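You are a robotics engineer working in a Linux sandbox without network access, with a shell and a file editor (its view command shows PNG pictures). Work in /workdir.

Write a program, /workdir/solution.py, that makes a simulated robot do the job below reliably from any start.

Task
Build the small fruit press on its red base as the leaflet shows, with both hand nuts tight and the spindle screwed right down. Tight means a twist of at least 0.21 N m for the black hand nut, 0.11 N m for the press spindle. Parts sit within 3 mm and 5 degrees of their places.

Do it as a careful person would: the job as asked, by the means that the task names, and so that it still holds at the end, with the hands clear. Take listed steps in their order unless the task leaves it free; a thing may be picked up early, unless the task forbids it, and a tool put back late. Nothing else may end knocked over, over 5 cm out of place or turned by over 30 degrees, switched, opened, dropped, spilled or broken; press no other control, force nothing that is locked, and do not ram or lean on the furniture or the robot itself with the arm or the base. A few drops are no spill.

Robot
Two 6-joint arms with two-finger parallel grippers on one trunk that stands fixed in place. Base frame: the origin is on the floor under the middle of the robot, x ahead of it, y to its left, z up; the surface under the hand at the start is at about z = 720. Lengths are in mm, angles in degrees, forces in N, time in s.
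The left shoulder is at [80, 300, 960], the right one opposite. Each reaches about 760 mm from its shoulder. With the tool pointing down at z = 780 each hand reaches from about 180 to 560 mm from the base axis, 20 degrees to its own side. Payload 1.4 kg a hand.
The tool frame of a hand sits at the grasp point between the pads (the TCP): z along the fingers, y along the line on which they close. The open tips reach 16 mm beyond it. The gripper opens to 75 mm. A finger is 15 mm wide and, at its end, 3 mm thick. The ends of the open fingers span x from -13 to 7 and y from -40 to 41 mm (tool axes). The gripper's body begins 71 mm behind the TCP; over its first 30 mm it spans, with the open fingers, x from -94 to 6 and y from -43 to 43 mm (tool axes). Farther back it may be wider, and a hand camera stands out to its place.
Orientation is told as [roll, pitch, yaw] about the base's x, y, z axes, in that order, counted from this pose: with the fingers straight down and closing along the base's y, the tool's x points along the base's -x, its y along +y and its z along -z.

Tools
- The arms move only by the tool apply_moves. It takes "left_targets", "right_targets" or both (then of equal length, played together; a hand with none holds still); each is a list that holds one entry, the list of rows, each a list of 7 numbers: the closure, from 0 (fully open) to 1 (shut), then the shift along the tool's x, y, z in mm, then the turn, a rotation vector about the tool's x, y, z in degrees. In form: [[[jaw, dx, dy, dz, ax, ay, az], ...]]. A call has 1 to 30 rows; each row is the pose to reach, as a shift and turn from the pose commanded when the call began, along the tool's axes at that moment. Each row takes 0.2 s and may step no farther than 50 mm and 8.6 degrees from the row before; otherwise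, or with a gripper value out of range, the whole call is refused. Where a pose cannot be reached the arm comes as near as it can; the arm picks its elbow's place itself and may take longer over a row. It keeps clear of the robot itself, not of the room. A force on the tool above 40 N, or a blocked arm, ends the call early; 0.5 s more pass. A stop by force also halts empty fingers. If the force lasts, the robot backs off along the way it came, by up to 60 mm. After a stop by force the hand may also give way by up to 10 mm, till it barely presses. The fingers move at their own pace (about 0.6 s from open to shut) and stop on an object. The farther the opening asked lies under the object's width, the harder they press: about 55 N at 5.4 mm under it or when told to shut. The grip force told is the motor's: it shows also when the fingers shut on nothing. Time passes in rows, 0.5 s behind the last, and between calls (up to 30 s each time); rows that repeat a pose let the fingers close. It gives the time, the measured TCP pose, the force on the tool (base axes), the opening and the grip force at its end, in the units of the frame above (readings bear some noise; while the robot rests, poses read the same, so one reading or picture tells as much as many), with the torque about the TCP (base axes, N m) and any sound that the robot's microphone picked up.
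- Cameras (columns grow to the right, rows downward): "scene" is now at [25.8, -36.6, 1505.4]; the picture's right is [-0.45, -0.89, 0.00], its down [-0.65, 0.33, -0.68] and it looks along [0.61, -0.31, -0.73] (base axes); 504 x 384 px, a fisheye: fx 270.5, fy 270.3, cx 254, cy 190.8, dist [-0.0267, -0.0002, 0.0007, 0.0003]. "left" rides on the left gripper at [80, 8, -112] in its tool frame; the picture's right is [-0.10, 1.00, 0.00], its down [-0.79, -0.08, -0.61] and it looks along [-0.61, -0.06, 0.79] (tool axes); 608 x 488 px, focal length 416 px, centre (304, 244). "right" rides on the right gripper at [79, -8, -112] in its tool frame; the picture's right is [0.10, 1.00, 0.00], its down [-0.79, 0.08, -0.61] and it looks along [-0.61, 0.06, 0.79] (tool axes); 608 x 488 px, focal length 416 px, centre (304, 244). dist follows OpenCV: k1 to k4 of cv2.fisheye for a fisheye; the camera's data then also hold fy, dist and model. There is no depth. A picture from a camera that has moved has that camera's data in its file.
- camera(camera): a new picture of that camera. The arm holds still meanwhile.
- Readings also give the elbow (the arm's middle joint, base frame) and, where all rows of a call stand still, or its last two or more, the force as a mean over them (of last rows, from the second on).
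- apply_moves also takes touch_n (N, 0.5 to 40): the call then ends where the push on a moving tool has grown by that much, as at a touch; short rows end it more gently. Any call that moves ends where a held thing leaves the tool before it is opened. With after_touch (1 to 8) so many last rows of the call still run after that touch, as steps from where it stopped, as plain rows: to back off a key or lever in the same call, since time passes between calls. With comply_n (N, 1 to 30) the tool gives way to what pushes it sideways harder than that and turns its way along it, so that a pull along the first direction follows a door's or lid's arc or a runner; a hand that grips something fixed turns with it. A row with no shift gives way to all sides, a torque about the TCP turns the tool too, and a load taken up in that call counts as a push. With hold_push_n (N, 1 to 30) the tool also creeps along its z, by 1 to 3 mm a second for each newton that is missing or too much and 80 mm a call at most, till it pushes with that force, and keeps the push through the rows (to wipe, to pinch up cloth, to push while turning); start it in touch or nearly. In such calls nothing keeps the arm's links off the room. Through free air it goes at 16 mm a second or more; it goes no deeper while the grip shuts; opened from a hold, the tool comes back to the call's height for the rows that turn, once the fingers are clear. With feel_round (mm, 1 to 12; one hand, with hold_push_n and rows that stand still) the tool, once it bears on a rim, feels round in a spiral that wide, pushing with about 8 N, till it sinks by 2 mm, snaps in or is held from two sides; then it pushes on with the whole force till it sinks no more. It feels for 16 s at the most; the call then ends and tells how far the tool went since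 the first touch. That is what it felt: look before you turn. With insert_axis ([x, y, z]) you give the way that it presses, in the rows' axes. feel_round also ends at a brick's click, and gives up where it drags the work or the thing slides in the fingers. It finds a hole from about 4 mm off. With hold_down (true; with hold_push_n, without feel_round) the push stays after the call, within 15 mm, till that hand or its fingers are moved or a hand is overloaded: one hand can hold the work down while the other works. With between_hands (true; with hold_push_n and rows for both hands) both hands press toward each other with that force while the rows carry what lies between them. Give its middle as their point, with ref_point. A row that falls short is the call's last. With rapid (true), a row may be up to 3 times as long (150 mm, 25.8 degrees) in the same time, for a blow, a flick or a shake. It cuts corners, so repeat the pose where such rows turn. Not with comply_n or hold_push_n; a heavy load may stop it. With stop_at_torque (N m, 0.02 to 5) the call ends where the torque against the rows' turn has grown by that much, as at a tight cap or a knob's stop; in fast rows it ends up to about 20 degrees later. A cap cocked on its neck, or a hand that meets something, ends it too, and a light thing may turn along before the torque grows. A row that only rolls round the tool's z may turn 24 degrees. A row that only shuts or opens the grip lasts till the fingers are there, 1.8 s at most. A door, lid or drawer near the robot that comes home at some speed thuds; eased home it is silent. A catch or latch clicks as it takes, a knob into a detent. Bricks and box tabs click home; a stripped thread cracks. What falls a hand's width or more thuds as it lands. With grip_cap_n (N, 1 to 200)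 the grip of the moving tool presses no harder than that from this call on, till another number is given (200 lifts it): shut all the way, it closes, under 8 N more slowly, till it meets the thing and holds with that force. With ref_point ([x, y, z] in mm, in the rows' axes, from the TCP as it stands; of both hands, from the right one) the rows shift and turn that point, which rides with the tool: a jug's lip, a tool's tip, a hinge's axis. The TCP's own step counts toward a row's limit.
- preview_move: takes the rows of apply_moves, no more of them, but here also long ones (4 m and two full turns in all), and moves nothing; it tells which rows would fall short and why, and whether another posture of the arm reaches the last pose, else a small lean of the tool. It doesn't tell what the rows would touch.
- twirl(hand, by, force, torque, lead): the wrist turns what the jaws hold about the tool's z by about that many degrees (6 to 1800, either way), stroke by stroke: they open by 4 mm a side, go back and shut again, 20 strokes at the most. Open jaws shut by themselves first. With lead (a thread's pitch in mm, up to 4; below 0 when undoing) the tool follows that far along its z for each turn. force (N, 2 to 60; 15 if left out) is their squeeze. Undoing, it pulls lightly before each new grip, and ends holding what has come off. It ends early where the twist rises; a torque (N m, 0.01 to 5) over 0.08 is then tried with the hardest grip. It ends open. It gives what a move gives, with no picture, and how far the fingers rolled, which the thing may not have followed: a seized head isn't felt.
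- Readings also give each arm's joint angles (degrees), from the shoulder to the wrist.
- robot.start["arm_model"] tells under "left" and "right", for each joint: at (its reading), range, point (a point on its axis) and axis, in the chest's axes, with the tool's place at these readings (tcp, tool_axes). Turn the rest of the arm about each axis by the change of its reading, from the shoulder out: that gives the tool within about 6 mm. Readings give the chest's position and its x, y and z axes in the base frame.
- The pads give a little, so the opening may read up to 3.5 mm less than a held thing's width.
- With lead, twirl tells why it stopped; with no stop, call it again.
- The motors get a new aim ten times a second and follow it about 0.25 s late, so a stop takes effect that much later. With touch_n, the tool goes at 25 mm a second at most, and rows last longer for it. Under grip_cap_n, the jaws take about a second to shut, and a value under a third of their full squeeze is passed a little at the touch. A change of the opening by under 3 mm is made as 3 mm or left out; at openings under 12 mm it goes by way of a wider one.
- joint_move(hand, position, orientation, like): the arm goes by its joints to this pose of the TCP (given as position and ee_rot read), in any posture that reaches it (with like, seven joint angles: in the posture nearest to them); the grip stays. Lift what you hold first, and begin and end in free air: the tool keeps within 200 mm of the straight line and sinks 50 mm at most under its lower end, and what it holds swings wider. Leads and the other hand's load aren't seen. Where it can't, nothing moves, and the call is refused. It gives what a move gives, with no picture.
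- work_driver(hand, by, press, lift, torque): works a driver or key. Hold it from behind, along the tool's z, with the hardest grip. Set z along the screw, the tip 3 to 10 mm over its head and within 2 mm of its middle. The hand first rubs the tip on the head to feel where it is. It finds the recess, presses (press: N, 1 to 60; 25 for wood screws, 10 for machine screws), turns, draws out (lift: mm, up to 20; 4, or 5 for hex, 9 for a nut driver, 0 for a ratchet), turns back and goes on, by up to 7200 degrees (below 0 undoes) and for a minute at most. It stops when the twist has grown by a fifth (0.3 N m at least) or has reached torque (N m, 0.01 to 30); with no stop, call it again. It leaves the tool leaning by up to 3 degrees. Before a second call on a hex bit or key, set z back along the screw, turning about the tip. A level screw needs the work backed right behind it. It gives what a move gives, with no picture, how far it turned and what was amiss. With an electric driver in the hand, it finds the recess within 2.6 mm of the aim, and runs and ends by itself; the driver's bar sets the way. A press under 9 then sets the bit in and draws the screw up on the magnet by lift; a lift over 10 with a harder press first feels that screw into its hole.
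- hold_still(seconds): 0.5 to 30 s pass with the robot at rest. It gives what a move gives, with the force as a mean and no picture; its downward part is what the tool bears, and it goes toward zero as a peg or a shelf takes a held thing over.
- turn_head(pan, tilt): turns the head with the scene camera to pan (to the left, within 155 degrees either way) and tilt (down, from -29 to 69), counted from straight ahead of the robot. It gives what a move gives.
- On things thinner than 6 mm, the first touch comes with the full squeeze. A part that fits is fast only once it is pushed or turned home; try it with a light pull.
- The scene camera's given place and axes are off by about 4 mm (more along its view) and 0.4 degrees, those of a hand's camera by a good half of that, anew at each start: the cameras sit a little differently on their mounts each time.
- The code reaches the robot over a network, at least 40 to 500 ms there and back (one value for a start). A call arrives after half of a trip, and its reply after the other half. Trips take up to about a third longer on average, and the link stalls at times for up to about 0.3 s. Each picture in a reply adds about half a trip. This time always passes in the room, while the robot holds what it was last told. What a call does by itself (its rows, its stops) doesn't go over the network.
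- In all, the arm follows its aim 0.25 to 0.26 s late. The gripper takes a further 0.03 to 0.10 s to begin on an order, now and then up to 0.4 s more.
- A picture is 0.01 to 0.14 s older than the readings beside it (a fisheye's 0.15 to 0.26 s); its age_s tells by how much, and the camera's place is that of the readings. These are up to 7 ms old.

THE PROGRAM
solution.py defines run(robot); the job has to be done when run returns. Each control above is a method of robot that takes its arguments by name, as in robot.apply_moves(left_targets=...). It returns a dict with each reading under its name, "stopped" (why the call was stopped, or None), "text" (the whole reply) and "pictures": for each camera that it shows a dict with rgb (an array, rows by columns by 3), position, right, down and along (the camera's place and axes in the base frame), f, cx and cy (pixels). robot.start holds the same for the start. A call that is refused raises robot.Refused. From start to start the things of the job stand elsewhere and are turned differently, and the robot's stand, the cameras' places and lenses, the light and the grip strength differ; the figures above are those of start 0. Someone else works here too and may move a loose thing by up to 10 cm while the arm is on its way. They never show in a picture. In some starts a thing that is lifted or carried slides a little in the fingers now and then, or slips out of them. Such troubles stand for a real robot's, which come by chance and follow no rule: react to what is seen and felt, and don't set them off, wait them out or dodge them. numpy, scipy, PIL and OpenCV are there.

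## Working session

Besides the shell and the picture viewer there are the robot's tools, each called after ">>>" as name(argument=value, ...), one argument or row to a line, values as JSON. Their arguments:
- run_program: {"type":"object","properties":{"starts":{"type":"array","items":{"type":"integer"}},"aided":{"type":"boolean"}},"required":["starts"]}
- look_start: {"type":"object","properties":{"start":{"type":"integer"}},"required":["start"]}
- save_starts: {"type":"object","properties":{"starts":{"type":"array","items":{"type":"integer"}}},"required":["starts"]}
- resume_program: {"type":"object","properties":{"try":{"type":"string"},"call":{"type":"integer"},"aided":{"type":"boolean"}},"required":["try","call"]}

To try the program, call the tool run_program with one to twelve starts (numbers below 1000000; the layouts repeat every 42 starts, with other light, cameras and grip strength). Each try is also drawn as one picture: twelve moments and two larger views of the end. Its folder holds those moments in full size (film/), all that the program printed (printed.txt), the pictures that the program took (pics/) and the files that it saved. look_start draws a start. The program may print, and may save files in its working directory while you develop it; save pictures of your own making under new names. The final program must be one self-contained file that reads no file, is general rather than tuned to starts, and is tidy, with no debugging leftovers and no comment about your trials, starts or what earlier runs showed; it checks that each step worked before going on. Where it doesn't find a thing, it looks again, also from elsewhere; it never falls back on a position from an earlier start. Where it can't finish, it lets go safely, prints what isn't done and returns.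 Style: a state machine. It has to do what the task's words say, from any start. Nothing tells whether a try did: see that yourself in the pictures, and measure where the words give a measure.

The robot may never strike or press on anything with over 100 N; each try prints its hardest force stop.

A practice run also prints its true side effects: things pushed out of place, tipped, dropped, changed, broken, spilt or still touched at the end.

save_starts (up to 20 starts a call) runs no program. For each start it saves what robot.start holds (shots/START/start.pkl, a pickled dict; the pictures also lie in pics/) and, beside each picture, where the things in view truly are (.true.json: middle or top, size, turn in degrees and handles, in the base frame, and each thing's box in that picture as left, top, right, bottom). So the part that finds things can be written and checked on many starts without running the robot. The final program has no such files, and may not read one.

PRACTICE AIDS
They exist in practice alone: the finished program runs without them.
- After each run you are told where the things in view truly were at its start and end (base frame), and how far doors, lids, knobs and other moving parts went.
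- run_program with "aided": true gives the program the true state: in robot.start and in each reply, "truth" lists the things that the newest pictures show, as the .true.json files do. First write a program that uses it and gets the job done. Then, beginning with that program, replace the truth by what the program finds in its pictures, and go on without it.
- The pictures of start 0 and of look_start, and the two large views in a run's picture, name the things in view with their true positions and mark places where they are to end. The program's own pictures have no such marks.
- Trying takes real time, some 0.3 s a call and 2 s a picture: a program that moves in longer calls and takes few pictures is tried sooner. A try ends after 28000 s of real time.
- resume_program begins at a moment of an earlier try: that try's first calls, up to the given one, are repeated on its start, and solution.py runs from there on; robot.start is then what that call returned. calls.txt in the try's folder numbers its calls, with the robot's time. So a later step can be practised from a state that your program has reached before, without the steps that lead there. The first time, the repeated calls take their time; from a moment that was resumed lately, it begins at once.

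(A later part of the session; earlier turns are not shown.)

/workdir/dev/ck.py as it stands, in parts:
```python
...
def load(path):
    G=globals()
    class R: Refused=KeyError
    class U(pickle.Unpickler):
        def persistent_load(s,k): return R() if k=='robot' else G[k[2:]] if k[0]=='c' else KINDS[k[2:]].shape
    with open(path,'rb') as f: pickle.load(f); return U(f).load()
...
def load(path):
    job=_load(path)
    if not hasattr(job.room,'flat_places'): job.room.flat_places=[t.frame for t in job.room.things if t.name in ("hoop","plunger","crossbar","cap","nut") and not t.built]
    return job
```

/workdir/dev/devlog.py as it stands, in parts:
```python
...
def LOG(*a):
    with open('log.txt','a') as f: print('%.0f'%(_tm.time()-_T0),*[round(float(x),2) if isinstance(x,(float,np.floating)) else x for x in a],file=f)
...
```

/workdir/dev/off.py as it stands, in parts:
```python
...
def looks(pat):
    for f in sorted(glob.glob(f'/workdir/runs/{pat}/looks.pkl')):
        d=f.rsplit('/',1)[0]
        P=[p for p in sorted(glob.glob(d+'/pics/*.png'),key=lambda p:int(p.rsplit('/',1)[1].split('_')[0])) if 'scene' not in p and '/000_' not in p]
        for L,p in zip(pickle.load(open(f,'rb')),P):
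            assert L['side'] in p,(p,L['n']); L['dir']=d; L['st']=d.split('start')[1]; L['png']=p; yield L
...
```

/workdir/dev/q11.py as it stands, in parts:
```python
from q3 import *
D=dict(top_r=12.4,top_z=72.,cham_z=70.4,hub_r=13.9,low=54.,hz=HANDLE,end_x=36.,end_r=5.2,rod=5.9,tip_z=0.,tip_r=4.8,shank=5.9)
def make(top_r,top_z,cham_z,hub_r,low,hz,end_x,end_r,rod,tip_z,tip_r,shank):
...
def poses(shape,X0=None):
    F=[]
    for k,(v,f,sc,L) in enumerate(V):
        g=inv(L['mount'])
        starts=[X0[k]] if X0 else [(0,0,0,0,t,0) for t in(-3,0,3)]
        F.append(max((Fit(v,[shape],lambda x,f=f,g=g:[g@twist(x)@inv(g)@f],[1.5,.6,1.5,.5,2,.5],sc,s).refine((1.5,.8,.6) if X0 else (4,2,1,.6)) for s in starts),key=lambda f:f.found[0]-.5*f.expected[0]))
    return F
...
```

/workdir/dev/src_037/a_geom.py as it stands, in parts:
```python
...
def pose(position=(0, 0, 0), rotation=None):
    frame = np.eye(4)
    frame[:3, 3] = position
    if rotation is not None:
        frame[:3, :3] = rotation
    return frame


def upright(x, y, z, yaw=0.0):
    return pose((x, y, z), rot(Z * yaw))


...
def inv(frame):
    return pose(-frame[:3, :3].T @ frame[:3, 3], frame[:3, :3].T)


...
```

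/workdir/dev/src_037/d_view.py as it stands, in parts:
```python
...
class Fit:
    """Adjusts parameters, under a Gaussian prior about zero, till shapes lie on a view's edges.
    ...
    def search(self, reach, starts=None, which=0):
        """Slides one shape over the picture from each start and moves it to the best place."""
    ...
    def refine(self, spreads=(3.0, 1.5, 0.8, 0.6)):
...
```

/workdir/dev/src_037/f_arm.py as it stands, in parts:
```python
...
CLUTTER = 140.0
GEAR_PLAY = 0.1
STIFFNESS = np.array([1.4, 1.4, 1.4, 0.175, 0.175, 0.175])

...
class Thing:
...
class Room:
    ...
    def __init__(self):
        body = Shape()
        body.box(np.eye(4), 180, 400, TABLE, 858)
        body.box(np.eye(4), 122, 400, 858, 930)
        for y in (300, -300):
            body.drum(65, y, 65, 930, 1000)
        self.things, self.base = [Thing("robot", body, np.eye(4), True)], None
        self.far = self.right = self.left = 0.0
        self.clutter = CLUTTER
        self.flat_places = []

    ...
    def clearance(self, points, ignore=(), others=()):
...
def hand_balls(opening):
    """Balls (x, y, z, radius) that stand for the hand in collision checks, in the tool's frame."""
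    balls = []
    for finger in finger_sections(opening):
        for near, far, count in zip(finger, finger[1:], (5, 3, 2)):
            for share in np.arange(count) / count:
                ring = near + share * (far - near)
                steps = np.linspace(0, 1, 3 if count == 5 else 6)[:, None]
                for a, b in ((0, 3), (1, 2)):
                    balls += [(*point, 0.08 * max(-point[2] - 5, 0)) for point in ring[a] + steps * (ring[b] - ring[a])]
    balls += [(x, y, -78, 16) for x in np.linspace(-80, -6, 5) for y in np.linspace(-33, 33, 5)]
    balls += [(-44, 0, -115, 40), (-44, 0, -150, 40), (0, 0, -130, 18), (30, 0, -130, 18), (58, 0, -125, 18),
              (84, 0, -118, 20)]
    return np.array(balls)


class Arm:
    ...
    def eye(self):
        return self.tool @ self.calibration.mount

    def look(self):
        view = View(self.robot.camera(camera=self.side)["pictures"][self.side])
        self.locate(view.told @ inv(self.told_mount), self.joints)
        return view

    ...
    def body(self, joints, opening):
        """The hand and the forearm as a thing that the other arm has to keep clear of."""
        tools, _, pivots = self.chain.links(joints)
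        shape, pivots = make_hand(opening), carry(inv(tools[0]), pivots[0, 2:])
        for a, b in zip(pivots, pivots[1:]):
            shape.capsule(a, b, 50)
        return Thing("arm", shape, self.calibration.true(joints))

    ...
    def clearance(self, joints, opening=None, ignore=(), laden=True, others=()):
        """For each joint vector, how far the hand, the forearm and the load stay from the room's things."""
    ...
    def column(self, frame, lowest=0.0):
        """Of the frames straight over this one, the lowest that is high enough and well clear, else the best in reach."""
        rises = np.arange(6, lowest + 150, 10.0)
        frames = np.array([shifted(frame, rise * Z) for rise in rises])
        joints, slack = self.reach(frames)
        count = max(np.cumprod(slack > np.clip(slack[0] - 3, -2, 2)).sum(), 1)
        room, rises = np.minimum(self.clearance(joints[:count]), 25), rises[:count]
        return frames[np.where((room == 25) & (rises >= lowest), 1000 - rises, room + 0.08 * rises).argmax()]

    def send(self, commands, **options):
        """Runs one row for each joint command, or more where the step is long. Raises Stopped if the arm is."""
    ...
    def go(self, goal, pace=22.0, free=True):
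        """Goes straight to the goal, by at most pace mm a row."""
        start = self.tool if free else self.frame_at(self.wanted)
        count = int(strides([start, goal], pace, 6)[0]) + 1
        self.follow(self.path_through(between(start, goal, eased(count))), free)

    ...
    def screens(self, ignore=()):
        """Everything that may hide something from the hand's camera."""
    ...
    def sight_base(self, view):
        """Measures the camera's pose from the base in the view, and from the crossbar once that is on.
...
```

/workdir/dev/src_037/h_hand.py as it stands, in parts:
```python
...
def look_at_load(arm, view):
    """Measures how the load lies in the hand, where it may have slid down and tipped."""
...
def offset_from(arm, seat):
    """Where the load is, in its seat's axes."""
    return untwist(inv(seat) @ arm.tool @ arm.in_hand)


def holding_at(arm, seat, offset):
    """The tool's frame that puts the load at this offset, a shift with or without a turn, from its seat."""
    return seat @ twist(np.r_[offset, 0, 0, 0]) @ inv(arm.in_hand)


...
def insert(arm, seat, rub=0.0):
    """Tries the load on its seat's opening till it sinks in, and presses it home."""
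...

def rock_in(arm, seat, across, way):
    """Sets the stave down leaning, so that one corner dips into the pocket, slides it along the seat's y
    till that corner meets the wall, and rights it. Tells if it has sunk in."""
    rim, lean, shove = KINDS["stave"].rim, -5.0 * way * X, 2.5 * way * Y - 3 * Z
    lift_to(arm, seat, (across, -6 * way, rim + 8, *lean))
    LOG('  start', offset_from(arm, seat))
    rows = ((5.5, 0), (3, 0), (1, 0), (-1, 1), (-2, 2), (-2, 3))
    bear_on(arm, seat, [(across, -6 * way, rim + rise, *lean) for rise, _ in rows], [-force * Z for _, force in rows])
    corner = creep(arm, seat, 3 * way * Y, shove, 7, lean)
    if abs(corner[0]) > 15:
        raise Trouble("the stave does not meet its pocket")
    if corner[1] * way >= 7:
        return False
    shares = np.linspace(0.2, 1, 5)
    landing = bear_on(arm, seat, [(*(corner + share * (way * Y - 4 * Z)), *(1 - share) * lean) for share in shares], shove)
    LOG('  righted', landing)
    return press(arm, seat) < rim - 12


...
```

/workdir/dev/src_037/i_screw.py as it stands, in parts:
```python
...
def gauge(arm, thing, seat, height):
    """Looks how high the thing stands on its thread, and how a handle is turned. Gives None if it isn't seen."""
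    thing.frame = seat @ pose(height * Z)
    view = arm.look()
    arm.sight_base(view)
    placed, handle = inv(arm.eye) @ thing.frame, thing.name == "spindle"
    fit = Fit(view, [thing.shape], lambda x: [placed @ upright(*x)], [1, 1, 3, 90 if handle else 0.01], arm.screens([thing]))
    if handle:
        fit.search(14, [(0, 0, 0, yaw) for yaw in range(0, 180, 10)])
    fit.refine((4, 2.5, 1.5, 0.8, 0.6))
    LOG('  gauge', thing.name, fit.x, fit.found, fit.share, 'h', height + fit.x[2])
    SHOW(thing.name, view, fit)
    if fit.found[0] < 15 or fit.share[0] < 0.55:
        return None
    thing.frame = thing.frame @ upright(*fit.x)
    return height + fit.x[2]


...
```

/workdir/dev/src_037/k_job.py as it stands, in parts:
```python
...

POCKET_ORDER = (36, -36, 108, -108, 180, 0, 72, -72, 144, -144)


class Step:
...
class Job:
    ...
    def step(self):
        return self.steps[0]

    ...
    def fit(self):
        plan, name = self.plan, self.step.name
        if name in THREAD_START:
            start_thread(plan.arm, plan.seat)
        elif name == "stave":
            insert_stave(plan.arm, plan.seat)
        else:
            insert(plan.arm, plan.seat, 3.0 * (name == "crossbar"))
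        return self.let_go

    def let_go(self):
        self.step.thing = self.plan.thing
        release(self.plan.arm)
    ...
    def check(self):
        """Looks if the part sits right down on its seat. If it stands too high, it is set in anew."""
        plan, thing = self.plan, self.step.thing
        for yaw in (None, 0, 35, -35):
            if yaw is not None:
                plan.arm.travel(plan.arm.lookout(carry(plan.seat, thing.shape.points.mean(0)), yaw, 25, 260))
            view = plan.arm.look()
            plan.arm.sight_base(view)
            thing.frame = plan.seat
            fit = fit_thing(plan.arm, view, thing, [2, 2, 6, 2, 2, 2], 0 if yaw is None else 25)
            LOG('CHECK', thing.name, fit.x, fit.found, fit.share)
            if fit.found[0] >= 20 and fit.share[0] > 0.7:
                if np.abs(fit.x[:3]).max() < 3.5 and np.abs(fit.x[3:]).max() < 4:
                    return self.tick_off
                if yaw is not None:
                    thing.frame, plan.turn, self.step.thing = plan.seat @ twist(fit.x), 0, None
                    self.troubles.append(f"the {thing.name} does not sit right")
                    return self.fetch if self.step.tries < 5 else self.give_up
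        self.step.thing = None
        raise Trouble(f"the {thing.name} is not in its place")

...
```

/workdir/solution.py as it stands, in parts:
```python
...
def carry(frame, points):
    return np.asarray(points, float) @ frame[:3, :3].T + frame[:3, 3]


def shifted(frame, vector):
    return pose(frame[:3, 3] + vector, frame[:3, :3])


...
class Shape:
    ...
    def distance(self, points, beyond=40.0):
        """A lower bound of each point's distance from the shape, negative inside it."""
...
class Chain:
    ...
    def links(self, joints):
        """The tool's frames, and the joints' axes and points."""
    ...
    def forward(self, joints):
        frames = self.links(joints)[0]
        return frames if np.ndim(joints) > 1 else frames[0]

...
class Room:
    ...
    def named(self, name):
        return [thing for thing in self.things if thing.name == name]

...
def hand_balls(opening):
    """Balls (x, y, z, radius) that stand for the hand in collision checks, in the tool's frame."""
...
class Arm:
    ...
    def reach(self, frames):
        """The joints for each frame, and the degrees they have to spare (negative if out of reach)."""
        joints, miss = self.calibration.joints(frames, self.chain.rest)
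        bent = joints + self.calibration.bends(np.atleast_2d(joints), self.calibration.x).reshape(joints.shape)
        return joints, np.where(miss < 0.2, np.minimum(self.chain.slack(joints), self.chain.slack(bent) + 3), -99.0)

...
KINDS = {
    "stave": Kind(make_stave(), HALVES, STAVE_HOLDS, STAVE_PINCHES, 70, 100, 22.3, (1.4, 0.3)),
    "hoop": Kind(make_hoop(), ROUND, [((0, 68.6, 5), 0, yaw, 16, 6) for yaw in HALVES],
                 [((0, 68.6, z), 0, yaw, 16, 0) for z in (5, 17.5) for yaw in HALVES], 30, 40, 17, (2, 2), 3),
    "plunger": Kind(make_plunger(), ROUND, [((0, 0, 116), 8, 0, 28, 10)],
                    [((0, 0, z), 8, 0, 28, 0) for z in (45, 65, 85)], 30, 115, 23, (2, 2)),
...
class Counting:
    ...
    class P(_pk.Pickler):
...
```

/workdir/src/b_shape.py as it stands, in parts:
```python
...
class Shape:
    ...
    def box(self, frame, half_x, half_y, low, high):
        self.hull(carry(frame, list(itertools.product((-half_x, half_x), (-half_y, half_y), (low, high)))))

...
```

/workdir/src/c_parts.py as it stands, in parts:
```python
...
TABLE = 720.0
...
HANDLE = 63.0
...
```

View /workdir/dev/m.png

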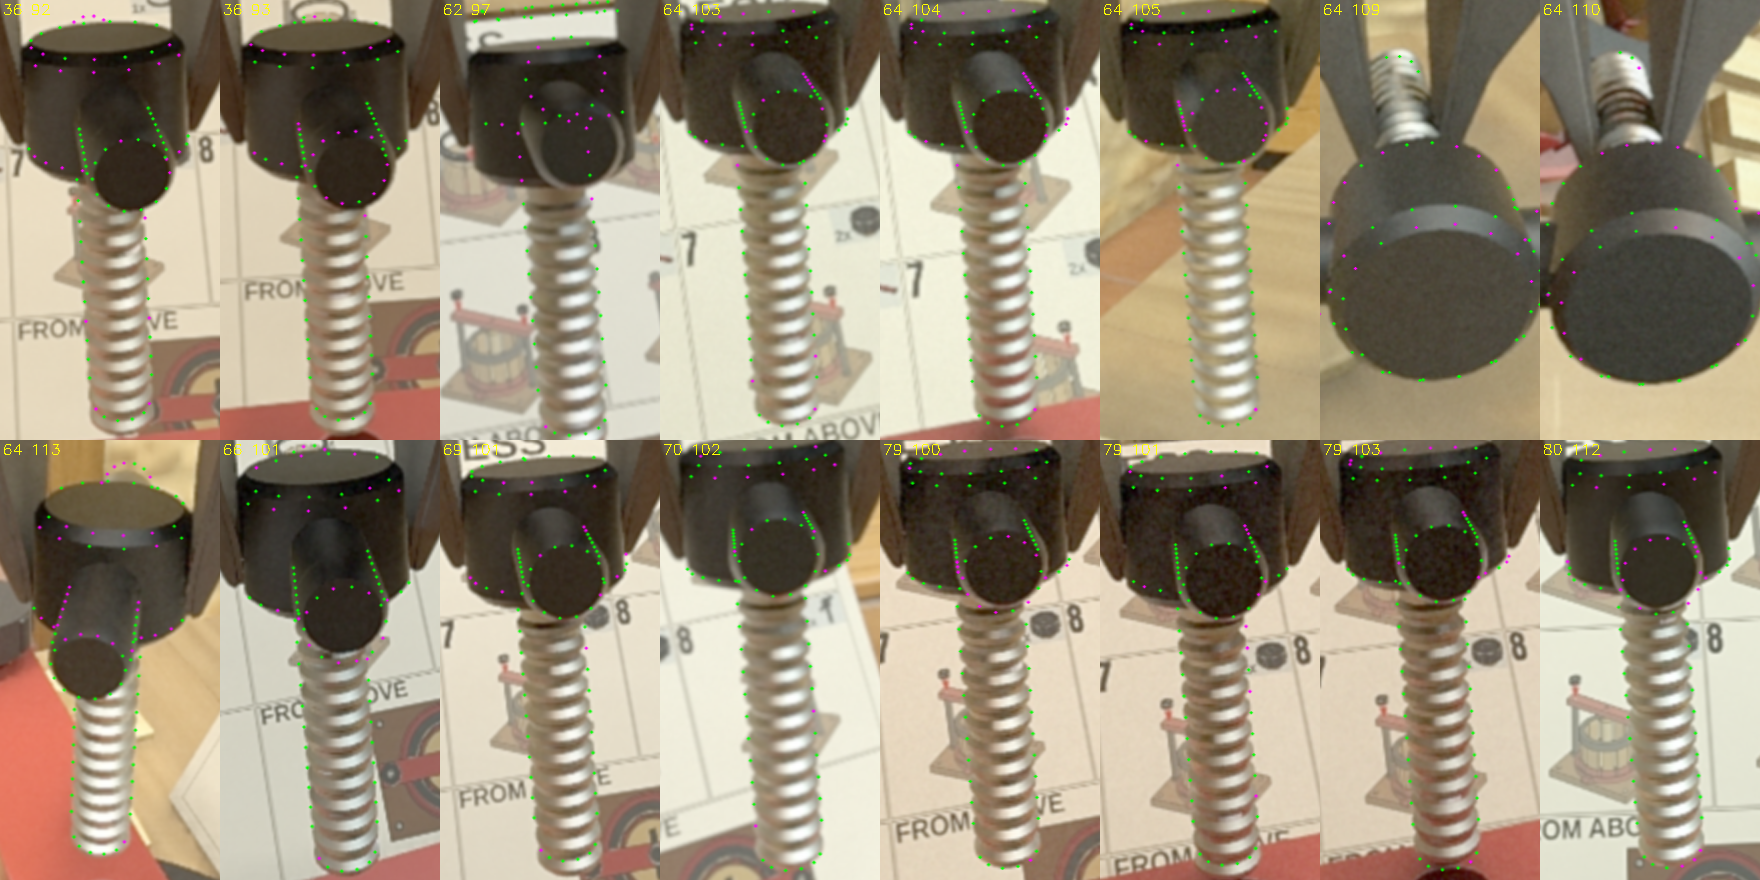

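```bash
cd /workdir/dev; cat q3.py core.py | head -70
```

```text
# look_at_load against truth: q3.py kinds pattern [perturb]
from off import *
import core,time
class Mock:
    def __init__(s,L):
        s.L=L; s.calibration=s; s.mount=L['mount']; s.tool=L['tool']; s.opening=L['opening']; s.as_taken=s.in_hand=L['as_taken']
        s.load=Thing(L['load'],SH[L['load']],np.eye(4))
    def screens(s,ig): return screens_of(s.L,s.tool@s.mount,lambda n,b,l:l)
core.SHOW=lambda *a:0
info=[]
core.LOG=lambda *a: info.append(a)
def est(L,v,prior=None):
    m=Mock(L)
    if prior is not None: m.as_taken=prior
    look_at_load(m,v); return m.in_hand,[a for a in info if a[0]=='  load'][-1]
if __name__=='__main__':
  kinds=sys.argv[1].split(','); dice=np.random.default_rng(1); R={}; t0=time.time(); k=0
  for L in looks(sys.argv[2]):
    if L['load'] not in kinds: continue
    k+=1
    if L['load']=='stave' and len(sys.argv)>3 and k%4: continue
    v=viewof(L); h,lg=est(L,v); name=L['load']
    base=[t[1] for t in L['things'] if t[0]=='base'][0]; off=np.r_[(475,-58)-base[:2,3],0]
    T=[t for t in L['truth'] if KIND.get(t['name'])==name]; c=carry(L['tool']@h,Z*MID[name])+off
    if len(sys.argv)>3:
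        if lg[4][0]<0.7: continue
        way=unit(L['tool'][2,:3]*(1,0,1)); s=dice.uniform(-1,1)*(20 if name in('stave','plunger') else 5); tip=dice.uniform(-15,15)
        prior=pose(s*way)@pose(9*Z)@twist((0,0,0,0,tip,0))@pose(-9*Z)@h
        h2,l2=est(L,v,prior); e=untwist(h2@inv(h)); bad=np.linalg.norm(e[:3])>2.5 or np.linalg.norm(e[3:])>3
        R.setdefault(name,[]).append(bad)
        if bad and len(sys.argv)>4: print(L['dir'][-12:],L['f'],name,'s %.0f tip %.0f'%(s,tip),e,lg[3],lg[4],l2[3],l2[4])
    elif T:
        t=min(T,key=lambda t:np.linalg.norm(t['centre']-c)); d=t['centre']-c; dt=min(t['tilt'],180-t['tilt'])-lean_of(L['tool']@h)
        bad=np.linalg.norm(d)>6 or abs(dt)>3; R.setdefault(name,[]).append(bad)
        if bad: print(L['dir'][-12:],L['f'],name,d.round(),'tilt',t['tilt'],'est %.0f'%lean_of(L['tool']@h),lg[2].round(),lg[3],lg[4])
  print({n:(sum(b),len(b)) for n,b in R.items()},int(time.time()-t0),'s')
import sys,glob,pickle; sys.path.insert(0,'/workdir/dev')
for _f in sorted(glob.glob('/workdir/src/*.py')): exec(compile(open(_f).read(),_f,'exec'))
exec(open('/workdir/dev/parts_p.py').read())
np.set_printoptions(precision=2,suppress=True,linewidth=200)
def LOG(*a): pass
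def mkview(rgb):
    return View(dict(rgb=rgb,f=415.7,cx=304,cy=244,position=(0,0,0),right=X,down=Y,along=Z))
def draw(view,traces,sc=2,g=0.7):
    im=cv2.resize((255*(view.rgb[...,::-1]/255).clip(0,1)**g).astype('u1'),None,fx=sc,fy=sc,interpolation=cv2.INTER_CUBIC)
    for t in traces:
        t.scan(3); pl,w=t.match(np.zeros(len(t.points)),0.7)
        for p,ww in zip(t.pixels,w): cv2.circle(im,tuple(np.round(((p+0.5)*sc-0.5)*8).astype(int)),8,(0,255,0) if ww>0.3 else (255,0,255),-1,cv2.LINE_AA,3)
    return im[::-1,::-1].copy() if view.bend is None else im
def crop(view,traces,sc=3,size=150,g=0.7):
    im=draw(view,traces,sc,g); p=np.vstack([t.pixels for t in traces]); c=(p.min(0)+p.max(0))/2 if len(p) else np.array([300,240])
    if view.bend is None: c=np.array([view.width,view.height])-c
    return cv2.getRectSubPix(im,(int(size*sc),int(size*sc)),tuple(map(float,c*sc)))
def sheet(ims,cols,name='/workdir/dev/m.png'):
    ims=list(ims)
    while len(ims)%cols: ims.append(ims[0]*0)
    cv2.imwrite(name,np.vstack([np.hstack(ims[i:i+cols]) for i in range(0,len(ims),cols)]))
```

```bash
cd /workdir/dev; python3 - <<'E'
s=open('q11.py').read()
s=s.replace("D=dict(top_r=12.4,top_z=72.,cham_z=70.4,hub_r=13.9,low=54.,hz=HANDLE,end_x=36.,end_r=5.2,rod=5.9,tip_z=0.,tip_r=4.8,shank=5.9)","D=dict(top_z=71.6,cham_z=70.1,top_r=12.4,hub_r=14,low=54.2,hz=HANDLE,end_x=36.,end_r=5.1,rod=5.6,tip_z=0.3,tip_r=5.3,shank=5.9)")
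s=s.replace("starts=[X0[k]] if X0 else [(0,0,0,0,t,0) for t in(-3,0,3)]","starts=[X0[k]] if X0 else [(a,0,b,0,t,0) for t in(-1.5,0,1.5) for a in(-1,0,1) for b in(-1,1)]")
s=s.replace(".refine((1.5,.8,.6) if X0 else (4,2,1,.6))",".refine((2,1,.6) if X0 else (3,1.5,.8,.6))")
s=s.replace("[1.5,.6,1.5,.5,2,.5]","[1.5,.6,1.5,.5,.7,1.]")
open('q11.py','w').write(s)
E
(time python3 q11.py) > q11.txt 2>&1 &
cd /workdir; python3 - <<'E'
import re
def sub(p,a,b,n=1):
    s=open(p).read(); assert s.count(a)>=1,(p,a); open(p,'w').write(s.replace(a,b) if n==0 else s.replace(a,b,n))
# centring
sub('src/h_hand.py','''def rock_in(arm''','''def centre(arm, seat):
    """Eases a load that has play in its seat to the middle of it, where it stays just clear of the bottom."""
    height = offset_from(arm, seat)[2] + 1.5
    for turn in range(9):
        arm.go(holding_at(arm, seat, height * Z), 3)
        if turn % 4 == 0:
            view = arm.look()
            look_at_load(arm, view)
            arm.sight_base(view)
        here = offset_from(arm, seat)
        LOG('  centre', here)
        if np.linalg.norm(here[:2]) < 0.6 + 0.1 * turn and here[2] < height + 1.5:
            return


def rock_in(arm''')
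sub('src/k_job.py','''            insert(plan.arm, plan.seat, 3.0 * (name == "crossbar"))
''','''            insert(plan.arm, plan.seat, 3.0 * (name == "crossbar"))
        if name in LOOSE_FITS:
            plan.seat = pose(self.step.seat[:3, 3], plan.seat[:3, :3])
            centre(plan.arm, plan.seat)
''')
sub('src/k_job.py','''POCKET_ORDER = (36, -36, 108, -108, 180, 0, 72, -72, 144, -144)
''','''POCKET_ORDER = (36, -36, 108, -108, 180, 0, 72, -72, 144, -144)
LOOSE_FITS = ("hoop", "plunger", "cap")
''')
sub('src/k_job.py','''        """Looks if the part sits right down on its seat. If it stands too high, it is set in anew."""
        plan, thing = self.plan, self.step.thing
''','''        """Looks if the part sits right down in the middle of its seat. If not, it is set in anew."""
        plan, thing = self.plan, self.step.thing
        astray = 2.0 if thing.name in LOOSE_FITS and self.step.tries < 4 else 3.5
''')
sub('src/k_job.py','''                if np.abs(fit.x[:3]).max() < 3.5 and np.abs(fit.x[3:]).max() < 4:''','''                if np.linalg.norm(fit.x[:2]) < astray and abs(fit.x[2]) < 3.5 and np.abs(fit.x[3:]).max() < 4:''')
# body margin
sub('src/f_arm.py','''        body.box(np.eye(4), 180, 400, TABLE, 858)
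        body.box(np.eye(4), 122, 400, 858, 930)''','''        body.box(np.eye(4), 180, 400, TABLE, 858)
        body.box(np.eye(4), 122, 400, 858, 930)''')
E
grep -n -B12 -A3 "robot's body" runs/037_start69/log.txt | grep -v -e '->' | cut -c1-220 | head -50
```

```text
823-1315   hover [-2.33  0.93 19.44 -0.03  0.55  0.23]
824-1322    creep [1.48 1.4  3.26] [ 0.1 -0.6 -0.2]
825-1324    creep [1.56 0.76 1.55] [-0.2  0.2  2.4]
826-1325    creep [1.58 0.82 1.45] [-0.6  1.8  2.5]
827-1327    creep [1.65 0.63 1.33] [-0.8  1.   4.5]
828-1331 STATE choose t 1279.8 call 618
829-1332 MOVE nut right 11.94 (32, 30) [345.49 -67.65 719.22] 0.0 [ 479.48 -161.56  913.  ] final
830-1332 STATE fetch t 1279.8 call 618
831-1333   route 8 2.45 [16.26 45.  ]
832-1340   route 2 3.31 [45.  18.4]
833-1344   fit nut [-3.43 -1.52  0.08 -0.02 -0.4   0.  ] [70] [0.85]
835:1345   TEXT 624 right hand out of reach, approached as far as the arm can: row 3 (row 3: the arm would meet the robot's body; short by 14.0 mm and 1.0 degrees)
836:1345 STOP None ["right hand out of reach, approached as far as the arm can: row 3 (row 3: the arm would meet the robot's body; short by 14.0 mm and 1.0 degrees)"]
837-1345 TROUBLE the right arm was stopped: out of reach
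838-1345 STATE recover t 1296.8 call 624
839-1351   route 1 12.56 [34.6 45. ]
--
870-1401    exam [642.3  233.44 726.  ] -5.0 275 304 0.87 0.88
871-1401    exam [ 684.8  -171.56  726.  ] 85.0 94 202 0.44 0.69
872-1402    exam [ 734.8  -151.56  726.  ] 65.0 125 256 0.47 0.55
873-1402    exam [ 739.8  -134.06  726.  ] 60.0 125 274 0.44 0.55
874-1402 STOCK missing [] [('nut', 341, -70, 719, 1), ('spi', 641, 233, 725, -1)]
875-1402 STATE choose t 1348.9 call 651
876-1403 MOVE nut right 11.56 (32, 30) [341.58 -70.52 719.78] 0.0 [ 479.48 -161.56  913.  ] final
877-1403 STATE fetch t 1348.9 call 651
878-1403   route 1 4.84 [45. 45.]
879-1410   route 1 1.21 [45.   18.27]
880-1414   fit nut [-0.83  1.36  1.02  0.16  0.02 -0.  ] [67] [0.82]
882:1416   TEXT 656 right hand out of reach, approached as far as the arm can: row 3 (row 3: the arm would meet the robot's body; short by 6.0 mm and 0.0 degrees)
883:1416 STOP None ["right hand out of reach, approached as far as the arm can: row 3 (row 3: the arm would meet the robot's body; short by 6.0 mm and 0.0 degrees)"]
884-1416 TROUBLE the right arm was stopped: out of reach
885-1416 STATE recover t 1367.0 call 656
886-1423   route 1 9.64 [28.39 45.  ]
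```

```bash
cd /workdir/dev; sed -n 1,30p ck.py; sed -n 620,626p ../runs/037_start69/calls.txt | cut -c1-400; ls ../runs/037_start69 | grep -v jpg; sed -n 884,905p ../runs/037_start69/log.txt | cut -c1-160; ls ../runs/036*; cat ../runs/036*/printed.txt | head -40
```

```text
from off import *
import __main__
def load(path):
    G=globals()
    class R: Refused=KeyError
    class U(pickle.Unpickler):
        def persistent_load(s,k): return R() if k=='robot' else G[k[2:]] if k[0]=='c' else KINDS[k[2:]].shape
    with open(path,'rb') as f: pickle.load(f); return U(f).load()
Arm.snags=[]
Chain.straight=13.8
_load=load
def load(path):
    job=_load(path)
    if not hasattr(job.room,'flat_places'): job.room.flat_places=[t.frame for t in job.room.things if t.name in ("hoop","plunger","crossbar","cap","nut") and not t.built]
    return job
620 1289.0 s apply_moves
621 1290.4 s apply_moves
622 1294.8 s apply_moves
623 1295.1 s camera
624 1296.8 s apply_moves
625 1298.0 s apply_moves
626 1299.2 s apply_moves
cal.pkl
calls.txt
crank.pkl
film
film.png
log.txt
looks.pkl
pics
printed.txt
s0.pkl
s1.pkl
s10.pkl
s11.pkl
s12.pkl
s13.pkl
s14.pkl
s15.pkl
s16.pkl
s2.pkl
s3.pkl
s4.pkl
s5.pkl
s6.pkl
s7.pkl
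s8.pkl
s9.pkl
shots0.pkl
shots1.pkl
shots2.pkl
solution.py
1416 TROUBLE the right arm was stopped: out of reach
1416 STATE recover t 1367.0 call 656
1423   route 1 9.64 [28.39 45.  ]
1426 STATE survey t 1379.7 call 662
1428   route 1 15.23 [45. 45.]
1432   base right [-0.03 -0.47 -0.01 -0.01 -0.02 -0.01] [185   0] [0.95 0.  ]
1434   route 1 21.52 [45.   40.68]
1437   base right [ 1.13  2.34 -0.85  0.14 -0.01 -0.18] [198 101] [0.94 0.92]
1438   route 1 21.79 [40.54 45.  ]
1441   base right [-0.18  1.43 -1.71  0.11  0.01 -0.17] [99 14] [0.88 1.  ]
1442   route 1 26.25 [45. 45.]
1445   base right [-0.09  0.1   0.09 -0.04 -0.01  0.01] [16  0] [0.94 0.  ]
1446   route 2 0.89 [45. 45.]
1448   route 2 10.52 [45. 45.]
1451   base left [-0.05  0.24  0.16 -0.02  0.02 -0.01] [158   0] [0.9 0. ]
1452   route 1 23.36 [45. 45.]
1455   base left [ 0.22  0.93 -0.59  0.17 -0.03 -0.1 ] [160  74] [0.91 0.99]
1455   route 1 26.25 [45. 45.]
1457   base left [-0.49  0.39  1.15  0.06 -0.15 -0.01] [62  0] [0.9 0. ]
1458   route 1 26.25 [45. 45.]
1461   base left [ 0.75  0.64 -1.34  0.05  0.02  0.16] [101   9] [0.93 1.  ]
1461   route 1 26.25 [45. 45.]
calls.txt
film
film.png
pics
prev.pkl
printed.txt
solution.py
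```

```bash
cd /workdir/dev; cat > q12.py <<'E'
from ck import *
job=load('/workdir/runs/037_start69/s2.pkl'); arm=job.arms[1]
L=[l for l in pickle.load(open('/workdir/runs/037_start69/looks.pkl','rb')) if 618<l['n']<760 and l['side']=='right']
body=job.room.named('robot')[0]
for l in L:
    nut=[t for t in l['things'] if t[0]=='nut' and not t[2]]
    if l['opening']>60 or l['load'] or l['tool'][0,3]>360: continue
    print(l['n'],l['tool'][:3,3],l['tool'][:3,2],'joints',l['joints'],'read',arm.chain.forward(l['joints'])[:3,3])
    g=nut[0][1]@[x for x in KINDS['nut'].grips if x.tilt==30][0].frame
    for d in (110,90,70,50,38,0):
        f=shifted(g,-d*g[:3,2]); j=arm.reach(f)[0]; rd=arm.chain.forward(j); B=hand_balls(54); P=carry(rd,B[:,:3]); D=body.shape.distance(P,90.)-B[:,3]; k=D.argmin()
        print('   ',d,rd[:3,3],'min',D[k].round(),B[k],P[k],'wrist',arm.chain.links(j)[2][0,3:].round().tolist())
E
python3 q12.py; tail -30 ../runs/036*/solution.py | cut -c1-200
```

```text
623 [289.32 -88.53 835.14] [ 0.47  0.17 -0.87] joints [ 47.37   0.23 141.1    8.61 100.9   25.12] read [277.67 -83.15 841.81]
    110 [278.89 -83.3  842.94] min 13.0 [  84.    0. -118.   20.] [ 155.23 -133.7   899.05] wrist [[211.0, -138.0, 1071.0], [259.0, -86.0, 1027.0], [253.0, -103.0, 977.0]]
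    90 [288.2  -79.81 825.62] min 4.0 [  84.    0. -118.   20.] [ 164.49 -130.2   881.63] wrist [[219.0, -135.0, 1054.0], [269.0, -83.0, 1010.0], [262.0, -99.0, 960.0]]
    70 [297.49 -76.32 808.32] min -14.0 [  84.    0. -118.   20.] [ 173.74 -126.69  864.24] wrist [[228.0, -131.0, 1036.0], [278.0, -80.0, 993.0], [271.0, -96.0, 943.0]]
    50 [306.79 -72.82 791.04] min -17.0 [  84.    0. -118.   20.] [ 182.98 -123.18  846.87] wrist [[236.0, -127.0, 1019.0], [288.0, -77.0, 975.0], [280.0, -92.0, 925.0]]
    38 [312.36 -70.71 780.68] min -11.0 [  84.    0. -118.   20.] [ 188.53 -121.06  836.46] wrist [[242.0, -125.0, 1008.0], [293.0, -75.0, 965.0], [286.0, -90.0, 915.0]]
    0 [330.04 -63.97 747.93] min 6.0 [  84.    0. -118.   20.] [ 206.13 -114.31  803.55] wrist [[258.0, -117.0, 975.0], [311.0, -69.0, 932.0], [303.0, -83.0, 882.0]]
655 [287.37 -51.3  837.83] [ 0.48 -0.15 -0.86] joints [ 56.32  13.2  123.4   31.02 116.93  73.11] read [275.31 -45.4  841.8 ]
    110 [273.42 -46.35 840.76] min 6.0 [  84.    0. -118.   20.] [148.44  -8.47 903.42] wrist [[222.0, -57.0, 1080.0], [251.0, -12.0, 1015.0], [247.0, -48.0, 976.0]]
    90 [283.17 -49.48 823.49] min 8.0 [  84.    0. -118.   20.] [158.06 -11.62 885.9 ] wrist [[230.0, -61.0, 1062.0], [262.0, -16.0, 999.0], [256.0, -51.0, 959.0]]
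    70 [292.9  -52.63 806.23] min -10.0 [  84.    0. -118.   20.] [167.67 -14.78 868.4 ] wrist [[238.0, -64.0, 1044.0], [272.0, -20.0, 982.0], [266.0, -54.0, 942.0]]
    50 [302.62 -55.79 788.98] min -23.0 [  84.    0. -118.   20.] [177.27 -17.95 850.92] wrist [[247.0, -68.0, 1027.0], [282.0, -24.0, 965.0], [275.0, -57.0, 925.0]]
    38 [308.44 -57.7  778.64] min -17.0 [  84.    0. -118.   20.] [183.03 -19.85 840.43] wrist [[252.0, -70.0, 1016.0], [288.0, -26.0, 955.0], [281.0, -59.0, 914.0]]
    0 [326.88 -63.72 745.91] min 1.0 [  84.    0. -118.   20.] [201.24 -25.88 807.27] wrist [[267.0, -77.0, 983.0], [308.0, -34.0, 923.0], [299.0, -65.0, 881.0]]
687 [ 300.29 -125.92  828.96] [ 0.33  0.47 -0.82] joints [ 31.32  -4.89 150.24  -0.4   74.63 -17.38] read [ 290.03 -123.55  836.81]
    110 [ 296.65 -115.43  844.08] min 19.0 [  84.    0. -118.   20.] [ 218.12 -225.02  897.  ] wrist [[237.0, -183.0, 1071.0], [297.0, -143.0, 1028.0], [279.0, -146.0, 978.0]]
    90 [ 302.14 -107.22  826.77] min 24.0 [  84.    0. -118.   20.] [ 223.65 -216.85  879.69] wrist [[242.0, -175.0, 1053.0], [302.0, -135.0, 1011.0], [285.0, -138.0, 961.0]]
    70 [307.65 -99.02 809.48] min 29.0 [  84.    0. -118.   20.] [ 229.2  -208.68  862.41] wrist [[248.0, -168.0, 1036.0], [307.0, -126.0, 993.0], [290.0, -129.0, 943.0]]
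    50 [313.17 -90.83 792.22] min 35.0 [  84.    0. -118.   20.] [ 234.75 -200.51  845.14] wrist [[254.0, -160.0, 1019.0], [313.0, -118.0, 976.0], [296.0, -121.0, 926.0]]
    38 [316.5  -85.91 781.87] min 38.0 [  84.    0. -118.   20.] [ 238.1  -195.61  834.8 ] wrist [[258.0, -155.0, 1008.0], [316.0, -113.0, 966.0], [299.0, -116.0, 916.0]]
    0 [327.1  -70.31 749.16] min 49.0 [  84.    0. -118.   20.] [ 248.75 -180.05  802.07] wrist [[269.0, -141.0, 975.0], [326.0, -97.0, 933.0], [310.0, -101.0, 883.0]]
689 [326.23 -91.22 770.49] [ 0.34  0.46 -0.82] joints [ 35.19  16.48 146.52 -19.17  77.17 -13.9 ] read [314.45 -88.25 778.67]
    110 [ 298.1  -114.68  842.75] min 19.0 [  84.    0. -118.   20.] [ 219.44 -224.51  895.  ] wrist [[237.0, -183.0, 1069.0], [298.0, -143.0, 1026.0], [280.0, -146.0, 976.0]]
    90 [ 303.64 -106.39  825.5 ] min 25.0 [  84.    0. -118.   20.] [ 225.02 -216.26  877.74] wrist [[243.0, -175.0, 1052.0], [303.0, -135.0, 1009.0], [286.0, -137.0, 959.0]]
    70 [309.18 -98.12 808.26] min 31.0 [  84.    0. -118.   20.] [ 230.61 -208.01  860.51] wrist [[249.0, -168.0, 1034.0], [308.0, -126.0, 992.0], [292.0, -129.0, 942.0]]
    50 [314.75 -89.85 791.05] min 36.0 [  84.    0. -118.   20.] [ 236.21 -199.76  843.3 ] wrist [[255.0, -160.0, 1017.0], [314.0, -117.0, 975.0], [297.0, -121.0, 925.0]]
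    38 [318.1  -84.88 780.73] min 40.0 [  84.    0. -118.   20.] [ 239.58 -194.81  832.98] wrist [[258.0, -155.0, 1007.0], [317.0, -112.0, 965.0], [301.0, -116.0, 914.0]]
    0 [328.78 -69.13 748.12] min 50.0 [ -44.    0. -115.   40.] [316.28 -92.92 868.28] wrist [[270.0, -140.0, 974.0], [327.0, -96.0, 932.0], [311.0, -100.0, 882.0]]
                if o is v.shape: return 's:'+k
    with open(name+'.pkl','wb') as f: _pk.dump(robot.n,f); P(f).dump(state)
    LOG('CHECKPOINT',name,'call',robot.n,'t',robot.t)
def LOAD(path,robot):
    G=globals()
    class U(_pk.Unpickler):
        def persistent_load(s,k): return robot if k=='robot' else G[k[2:]] if k[0]=='c' else KINDS[k[2:]].shape
    with open(path,'rb') as f: robot.n=_pk.load(f); return U(f).load()
def TRUE(robot,word):
    LOG('  TRUTH',[(t['name'][-6:],t['centre'],t['foot_top_z'],t['yaw'],t['tilt']) for t in robot.truth if word in t['name']])
def run(robot):
    room=Room(); rng=np.random.default_rng(1); out=[]
    arms=[Arm(robot,s,room) for s in ('left','right')]
    for arm in arms:
        here=arm.chain.forward(arm.joints); n=0
        while n<170:
            p=np.array([rng.uniform(200,360),arm.outward*rng.uniform(-120,420),rng.uniform(735,1000)])
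            f=pose(p,heading(arm.bearing(p)+rng.uniform(-70,70),rng.uniform(0,50)))
            j,miss=arm.chain.solve(f,arm.chain.rest)
            if miss>0.1 or arm.chain.slack(j)<2: continue
            b=hand_balls(50); P=carry(f,b[:,:3]); c=(room.things[0].shape.distance(P,90.)-b[:,3]).min()
            if not -15<c<45: continue
            far=shifted(f,(70,0,40))
            if arm.chain.solve(far,j)[1]>0.1: continue
            top=pose((far[0,3],far[1,3],1030),far[:3,:3])
            rows=[[0.33,*untwist(inv(here)@g).tolist()] for g in (top,far,f)]
            try: t=robot.preview_move(**{arm.side+'_targets':[rows]})['text']
            except robot.Refused as e: t='REF '+str(e)
            out.append((arm.side,f,j,c,t)); n+=1
    DUMP('prev.pkl',out)
```

```bash
cd /workdir; cat > dev/ed.py <<'E'
def sub(p,a,b,n=1):
    p='/workdir/src/'+p; s=open(p).read(); assert s.count(a)>=1,(p,a); assert n==0 or s.count(a)==1,('many',a); open(p,'w').write(s.replace(a,b))
E
cd dev; python3 - <<'E'
from ed import sub
sub('f_arm.py','''        body.box(np.eye(4), 180, 400, TABLE, 858)
        body.box(np.eye(4), 122, 400, 858, 930)''','''        body.box(np.eye(4), 194, 400, TABLE, 860)
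        body.box(np.eye(4), 128, 400, 860, 930)''')
sub('f_arm.py','''        self.things, self.base = [Thing("robot", body, np.eye(4), True)], None''','''        self.stand, self.things, self.base = body, [Thing("robot", body, np.eye(4), True)], None''')
sub('f_arm.py','''        joints, slack = self.reach(frames)
        merits = np.minimum(slack, 0) + np.minimum(self.clearance(joints), room) + 8 * shares - 2 * np.sqrt(lifts)
''','''        joints, slack = self.reach(frames)
        *camera, radius = CAMERA_BALL
        gaps = np.min([self.room.stand.distance(carry(frame, camera) + part * distance * ways) for part in (0.3, 0.6, 1)], 0)
        merits = np.minimum(slack, 0) + np.minimum(self.clearance(joints), room) + np.minimum(gaps - radius - 3, 0)
        merits += 8 * shares - 2 * np.sqrt(lifts)
''')
sub('f_arm.py','''    balls += [(-44, 0, -115, 40), (-44, 0, -150, 40), (0, 0, -130, 18), (30, 0, -130, 18), (58, 0, -125, 18),
              (84, 0, -118, 20)]''','''    balls += [(-44, 0, -115, 40), (-44, 0, -150, 40), (0, 0, -130, 18), (30, 0, -130, 18), (58, 0, -125, 18), CAMERA_BALL]''')
sub('f_arm.py','''GEAR_PLAY = 0.1
''','''CAMERA_BALL = (84, 0, -118, 20)
GEAR_PLAY = 0.1
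''')
# gauge
sub('i_screw.py','''    placed, handle = inv(arm.eye) @ thing.frame, thing.name == "spindle"
    fit = Fit(view, [thing.shape], lambda x: [placed @ upright(*x)], [1, 1, 3, 90 if handle else 0.01], arm.screens([thing]))
    if handle:
        fit.search(14, [(0, 0, 0, yaw) for yaw in range(0, 180, 10)])
    fit.refine((4, 2.5, 1.5, 0.8, 0.6))
''','''    placed, handle, screens = inv(arm.eye) @ thing.frame, thing.name == "spindle", arm.screens([thing])

    def fit_from(level):
        start = (0, 0, level - height, 0)
        fit = Fit(view, [thing.shape], lambda x: [placed @ upright(*x)], [1, 1, 5, 90 if handle else 0.01], screens, start)
        if handle:
            fit.search(5, [(*start[:3], yaw) for yaw in range(0, 180, 6)])
        return fit.refine((4, 2.5, 1.5, 0.8, 0.6))

    fit = max(map(fit_from, (height, *range(0, 16, 3))), key=lambda one: 3 * one.found[0] - 2 * one.expected[0] - abs(one.x[2]))
''')
E
cat q11.txt; cat q4.py
```

```text
19
top_z {70.4: 383, 71.0: 372, 71.3: 412, 71.6: 396, 71.9: 379, 72.2: 386, 72.8: 331}
cham_z {68.9: 410, 69.5: 409, 69.8: 408, 70.1: 412, 70.4: 406, 70.7: 424, 71.3: 370}
top_r {11.2: 384, 11.8: 400, 12.1: 398, 12.4: 424, 12.7: 404, 13.0: 380, 13.6: 344}
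hub_r {12.8: 337, 13.4: 318, 13.7: 355, 14: 424, 14.3: 408, 14.6: 356, 15.2: 325}
low {53.0: 386, 53.6: 440, 53.9: 434, 54.2: 424, 54.5: 366, 54.8: 346, 55.4: 313}
hz {61.8: 258, 62.4: 377, 62.7: 407, 63.0: 440, 63.3: 397, 63.6: 355, 64.2: 299}
end_x {33.6: 309, 34.8: 383, 35.4: 408, 36.0: 440, 36.6: 434, 37.2: 390, 38.4: 308}
end_r {3.9: 223, 4.5: 243, 4.8: 317, 5.1: 440, 5.4: 307, 5.7: 240, 6.3: 163}
rod {4.4: 335, 5.0: 262, 5.3: 417, 5.6: 440, 5.9: 248, 6.2: 202, 6.8: 243}
# plan the whole sequence from cal.pkl
from ck import *
import core,time
out=[]
def LOG(*a):
    if a[0]=='MOVE': out.append('%s%s%d%s:%.0f'%(a[1][:3] if a[1]!='stave' else 'WT'[a[4][0]<20],a[2][0],a[4][1],'' if a[-1]=='final' else '>',a[3]) if a[4] else a[1]+'XXX')
core.LOG=LOG
for fn in sorted(glob.glob(f'/workdir/runs/{sys.argv[1]}/cal.pkl')):
    job=load(fn); job.room.things[1]=Room().things[0]; out.clear(); t0=time.time()
    if job.room.clutter: continue
    try:
      while job.steps:
        job.choose(); p=job.plan
        if p.final and p.thing.name in('crossbar','nut','spindle'):
            a,h=p.arm,p.arm.partner
            h.joints=h.reach(pose((240, h.outward * 480, TABLE + 310), heading(h.outward * 45, 10)))[0]; h.opening=42
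            a.load,a.in_hand,a.opening=p.thing,inv(p.grip.frame),p.grip.width
            a.joints=a.reach(holding_at(a,p.seat,(KINDS[p.thing.name].rim+13)*Z))[0]; p.thing.frame=a.tool@a.in_hand
            spot = p.seat[:3, 3] + (50 * h.outward * Y if p.thing.name == "crossbar" else 20 * Z)
            f=h.lookout(spot, -10 * h.outward, 35, 280); j,sl=h.reach(f); c=h.clearance(j,others=h.others)[0]; path=h.route(j); h.joints=j
            v=mkview(np.zeros((488,608,3),'u1')); n=len(Trace(v,p.thing.shape,inv(h.eye)@p.thing.frame,h.screens([p.thing])).points)
            out[-1]+='[c%d/%d s%d d%d n%d]'%(c,h.clearance(path,others=h.others).min(),sl,np.linalg.norm(h.eye[:3,3]-spot),n); a.load=None
        if p.seat is None: p.thing.frame=job.step.seat; out[-1]+='RELAY'
        else: p.thing.frame=p.seat
        if p.final or p.seat is None:
            if p.thing.name=='nut': q,sw=plan_strokes(job.arms,p.thing,job.step.seat); out[-1]+='(%s%d/%d)'%(q.arm.side[0],q.grip.tilt,sw)
            p.thing.built=True; job.steps.pop(0)
    except Trouble as t: out.append(str(t))
    print(fn.split('/')[-2][-2:],' '.join(out),int(time.time()-t0),flush=True)
```

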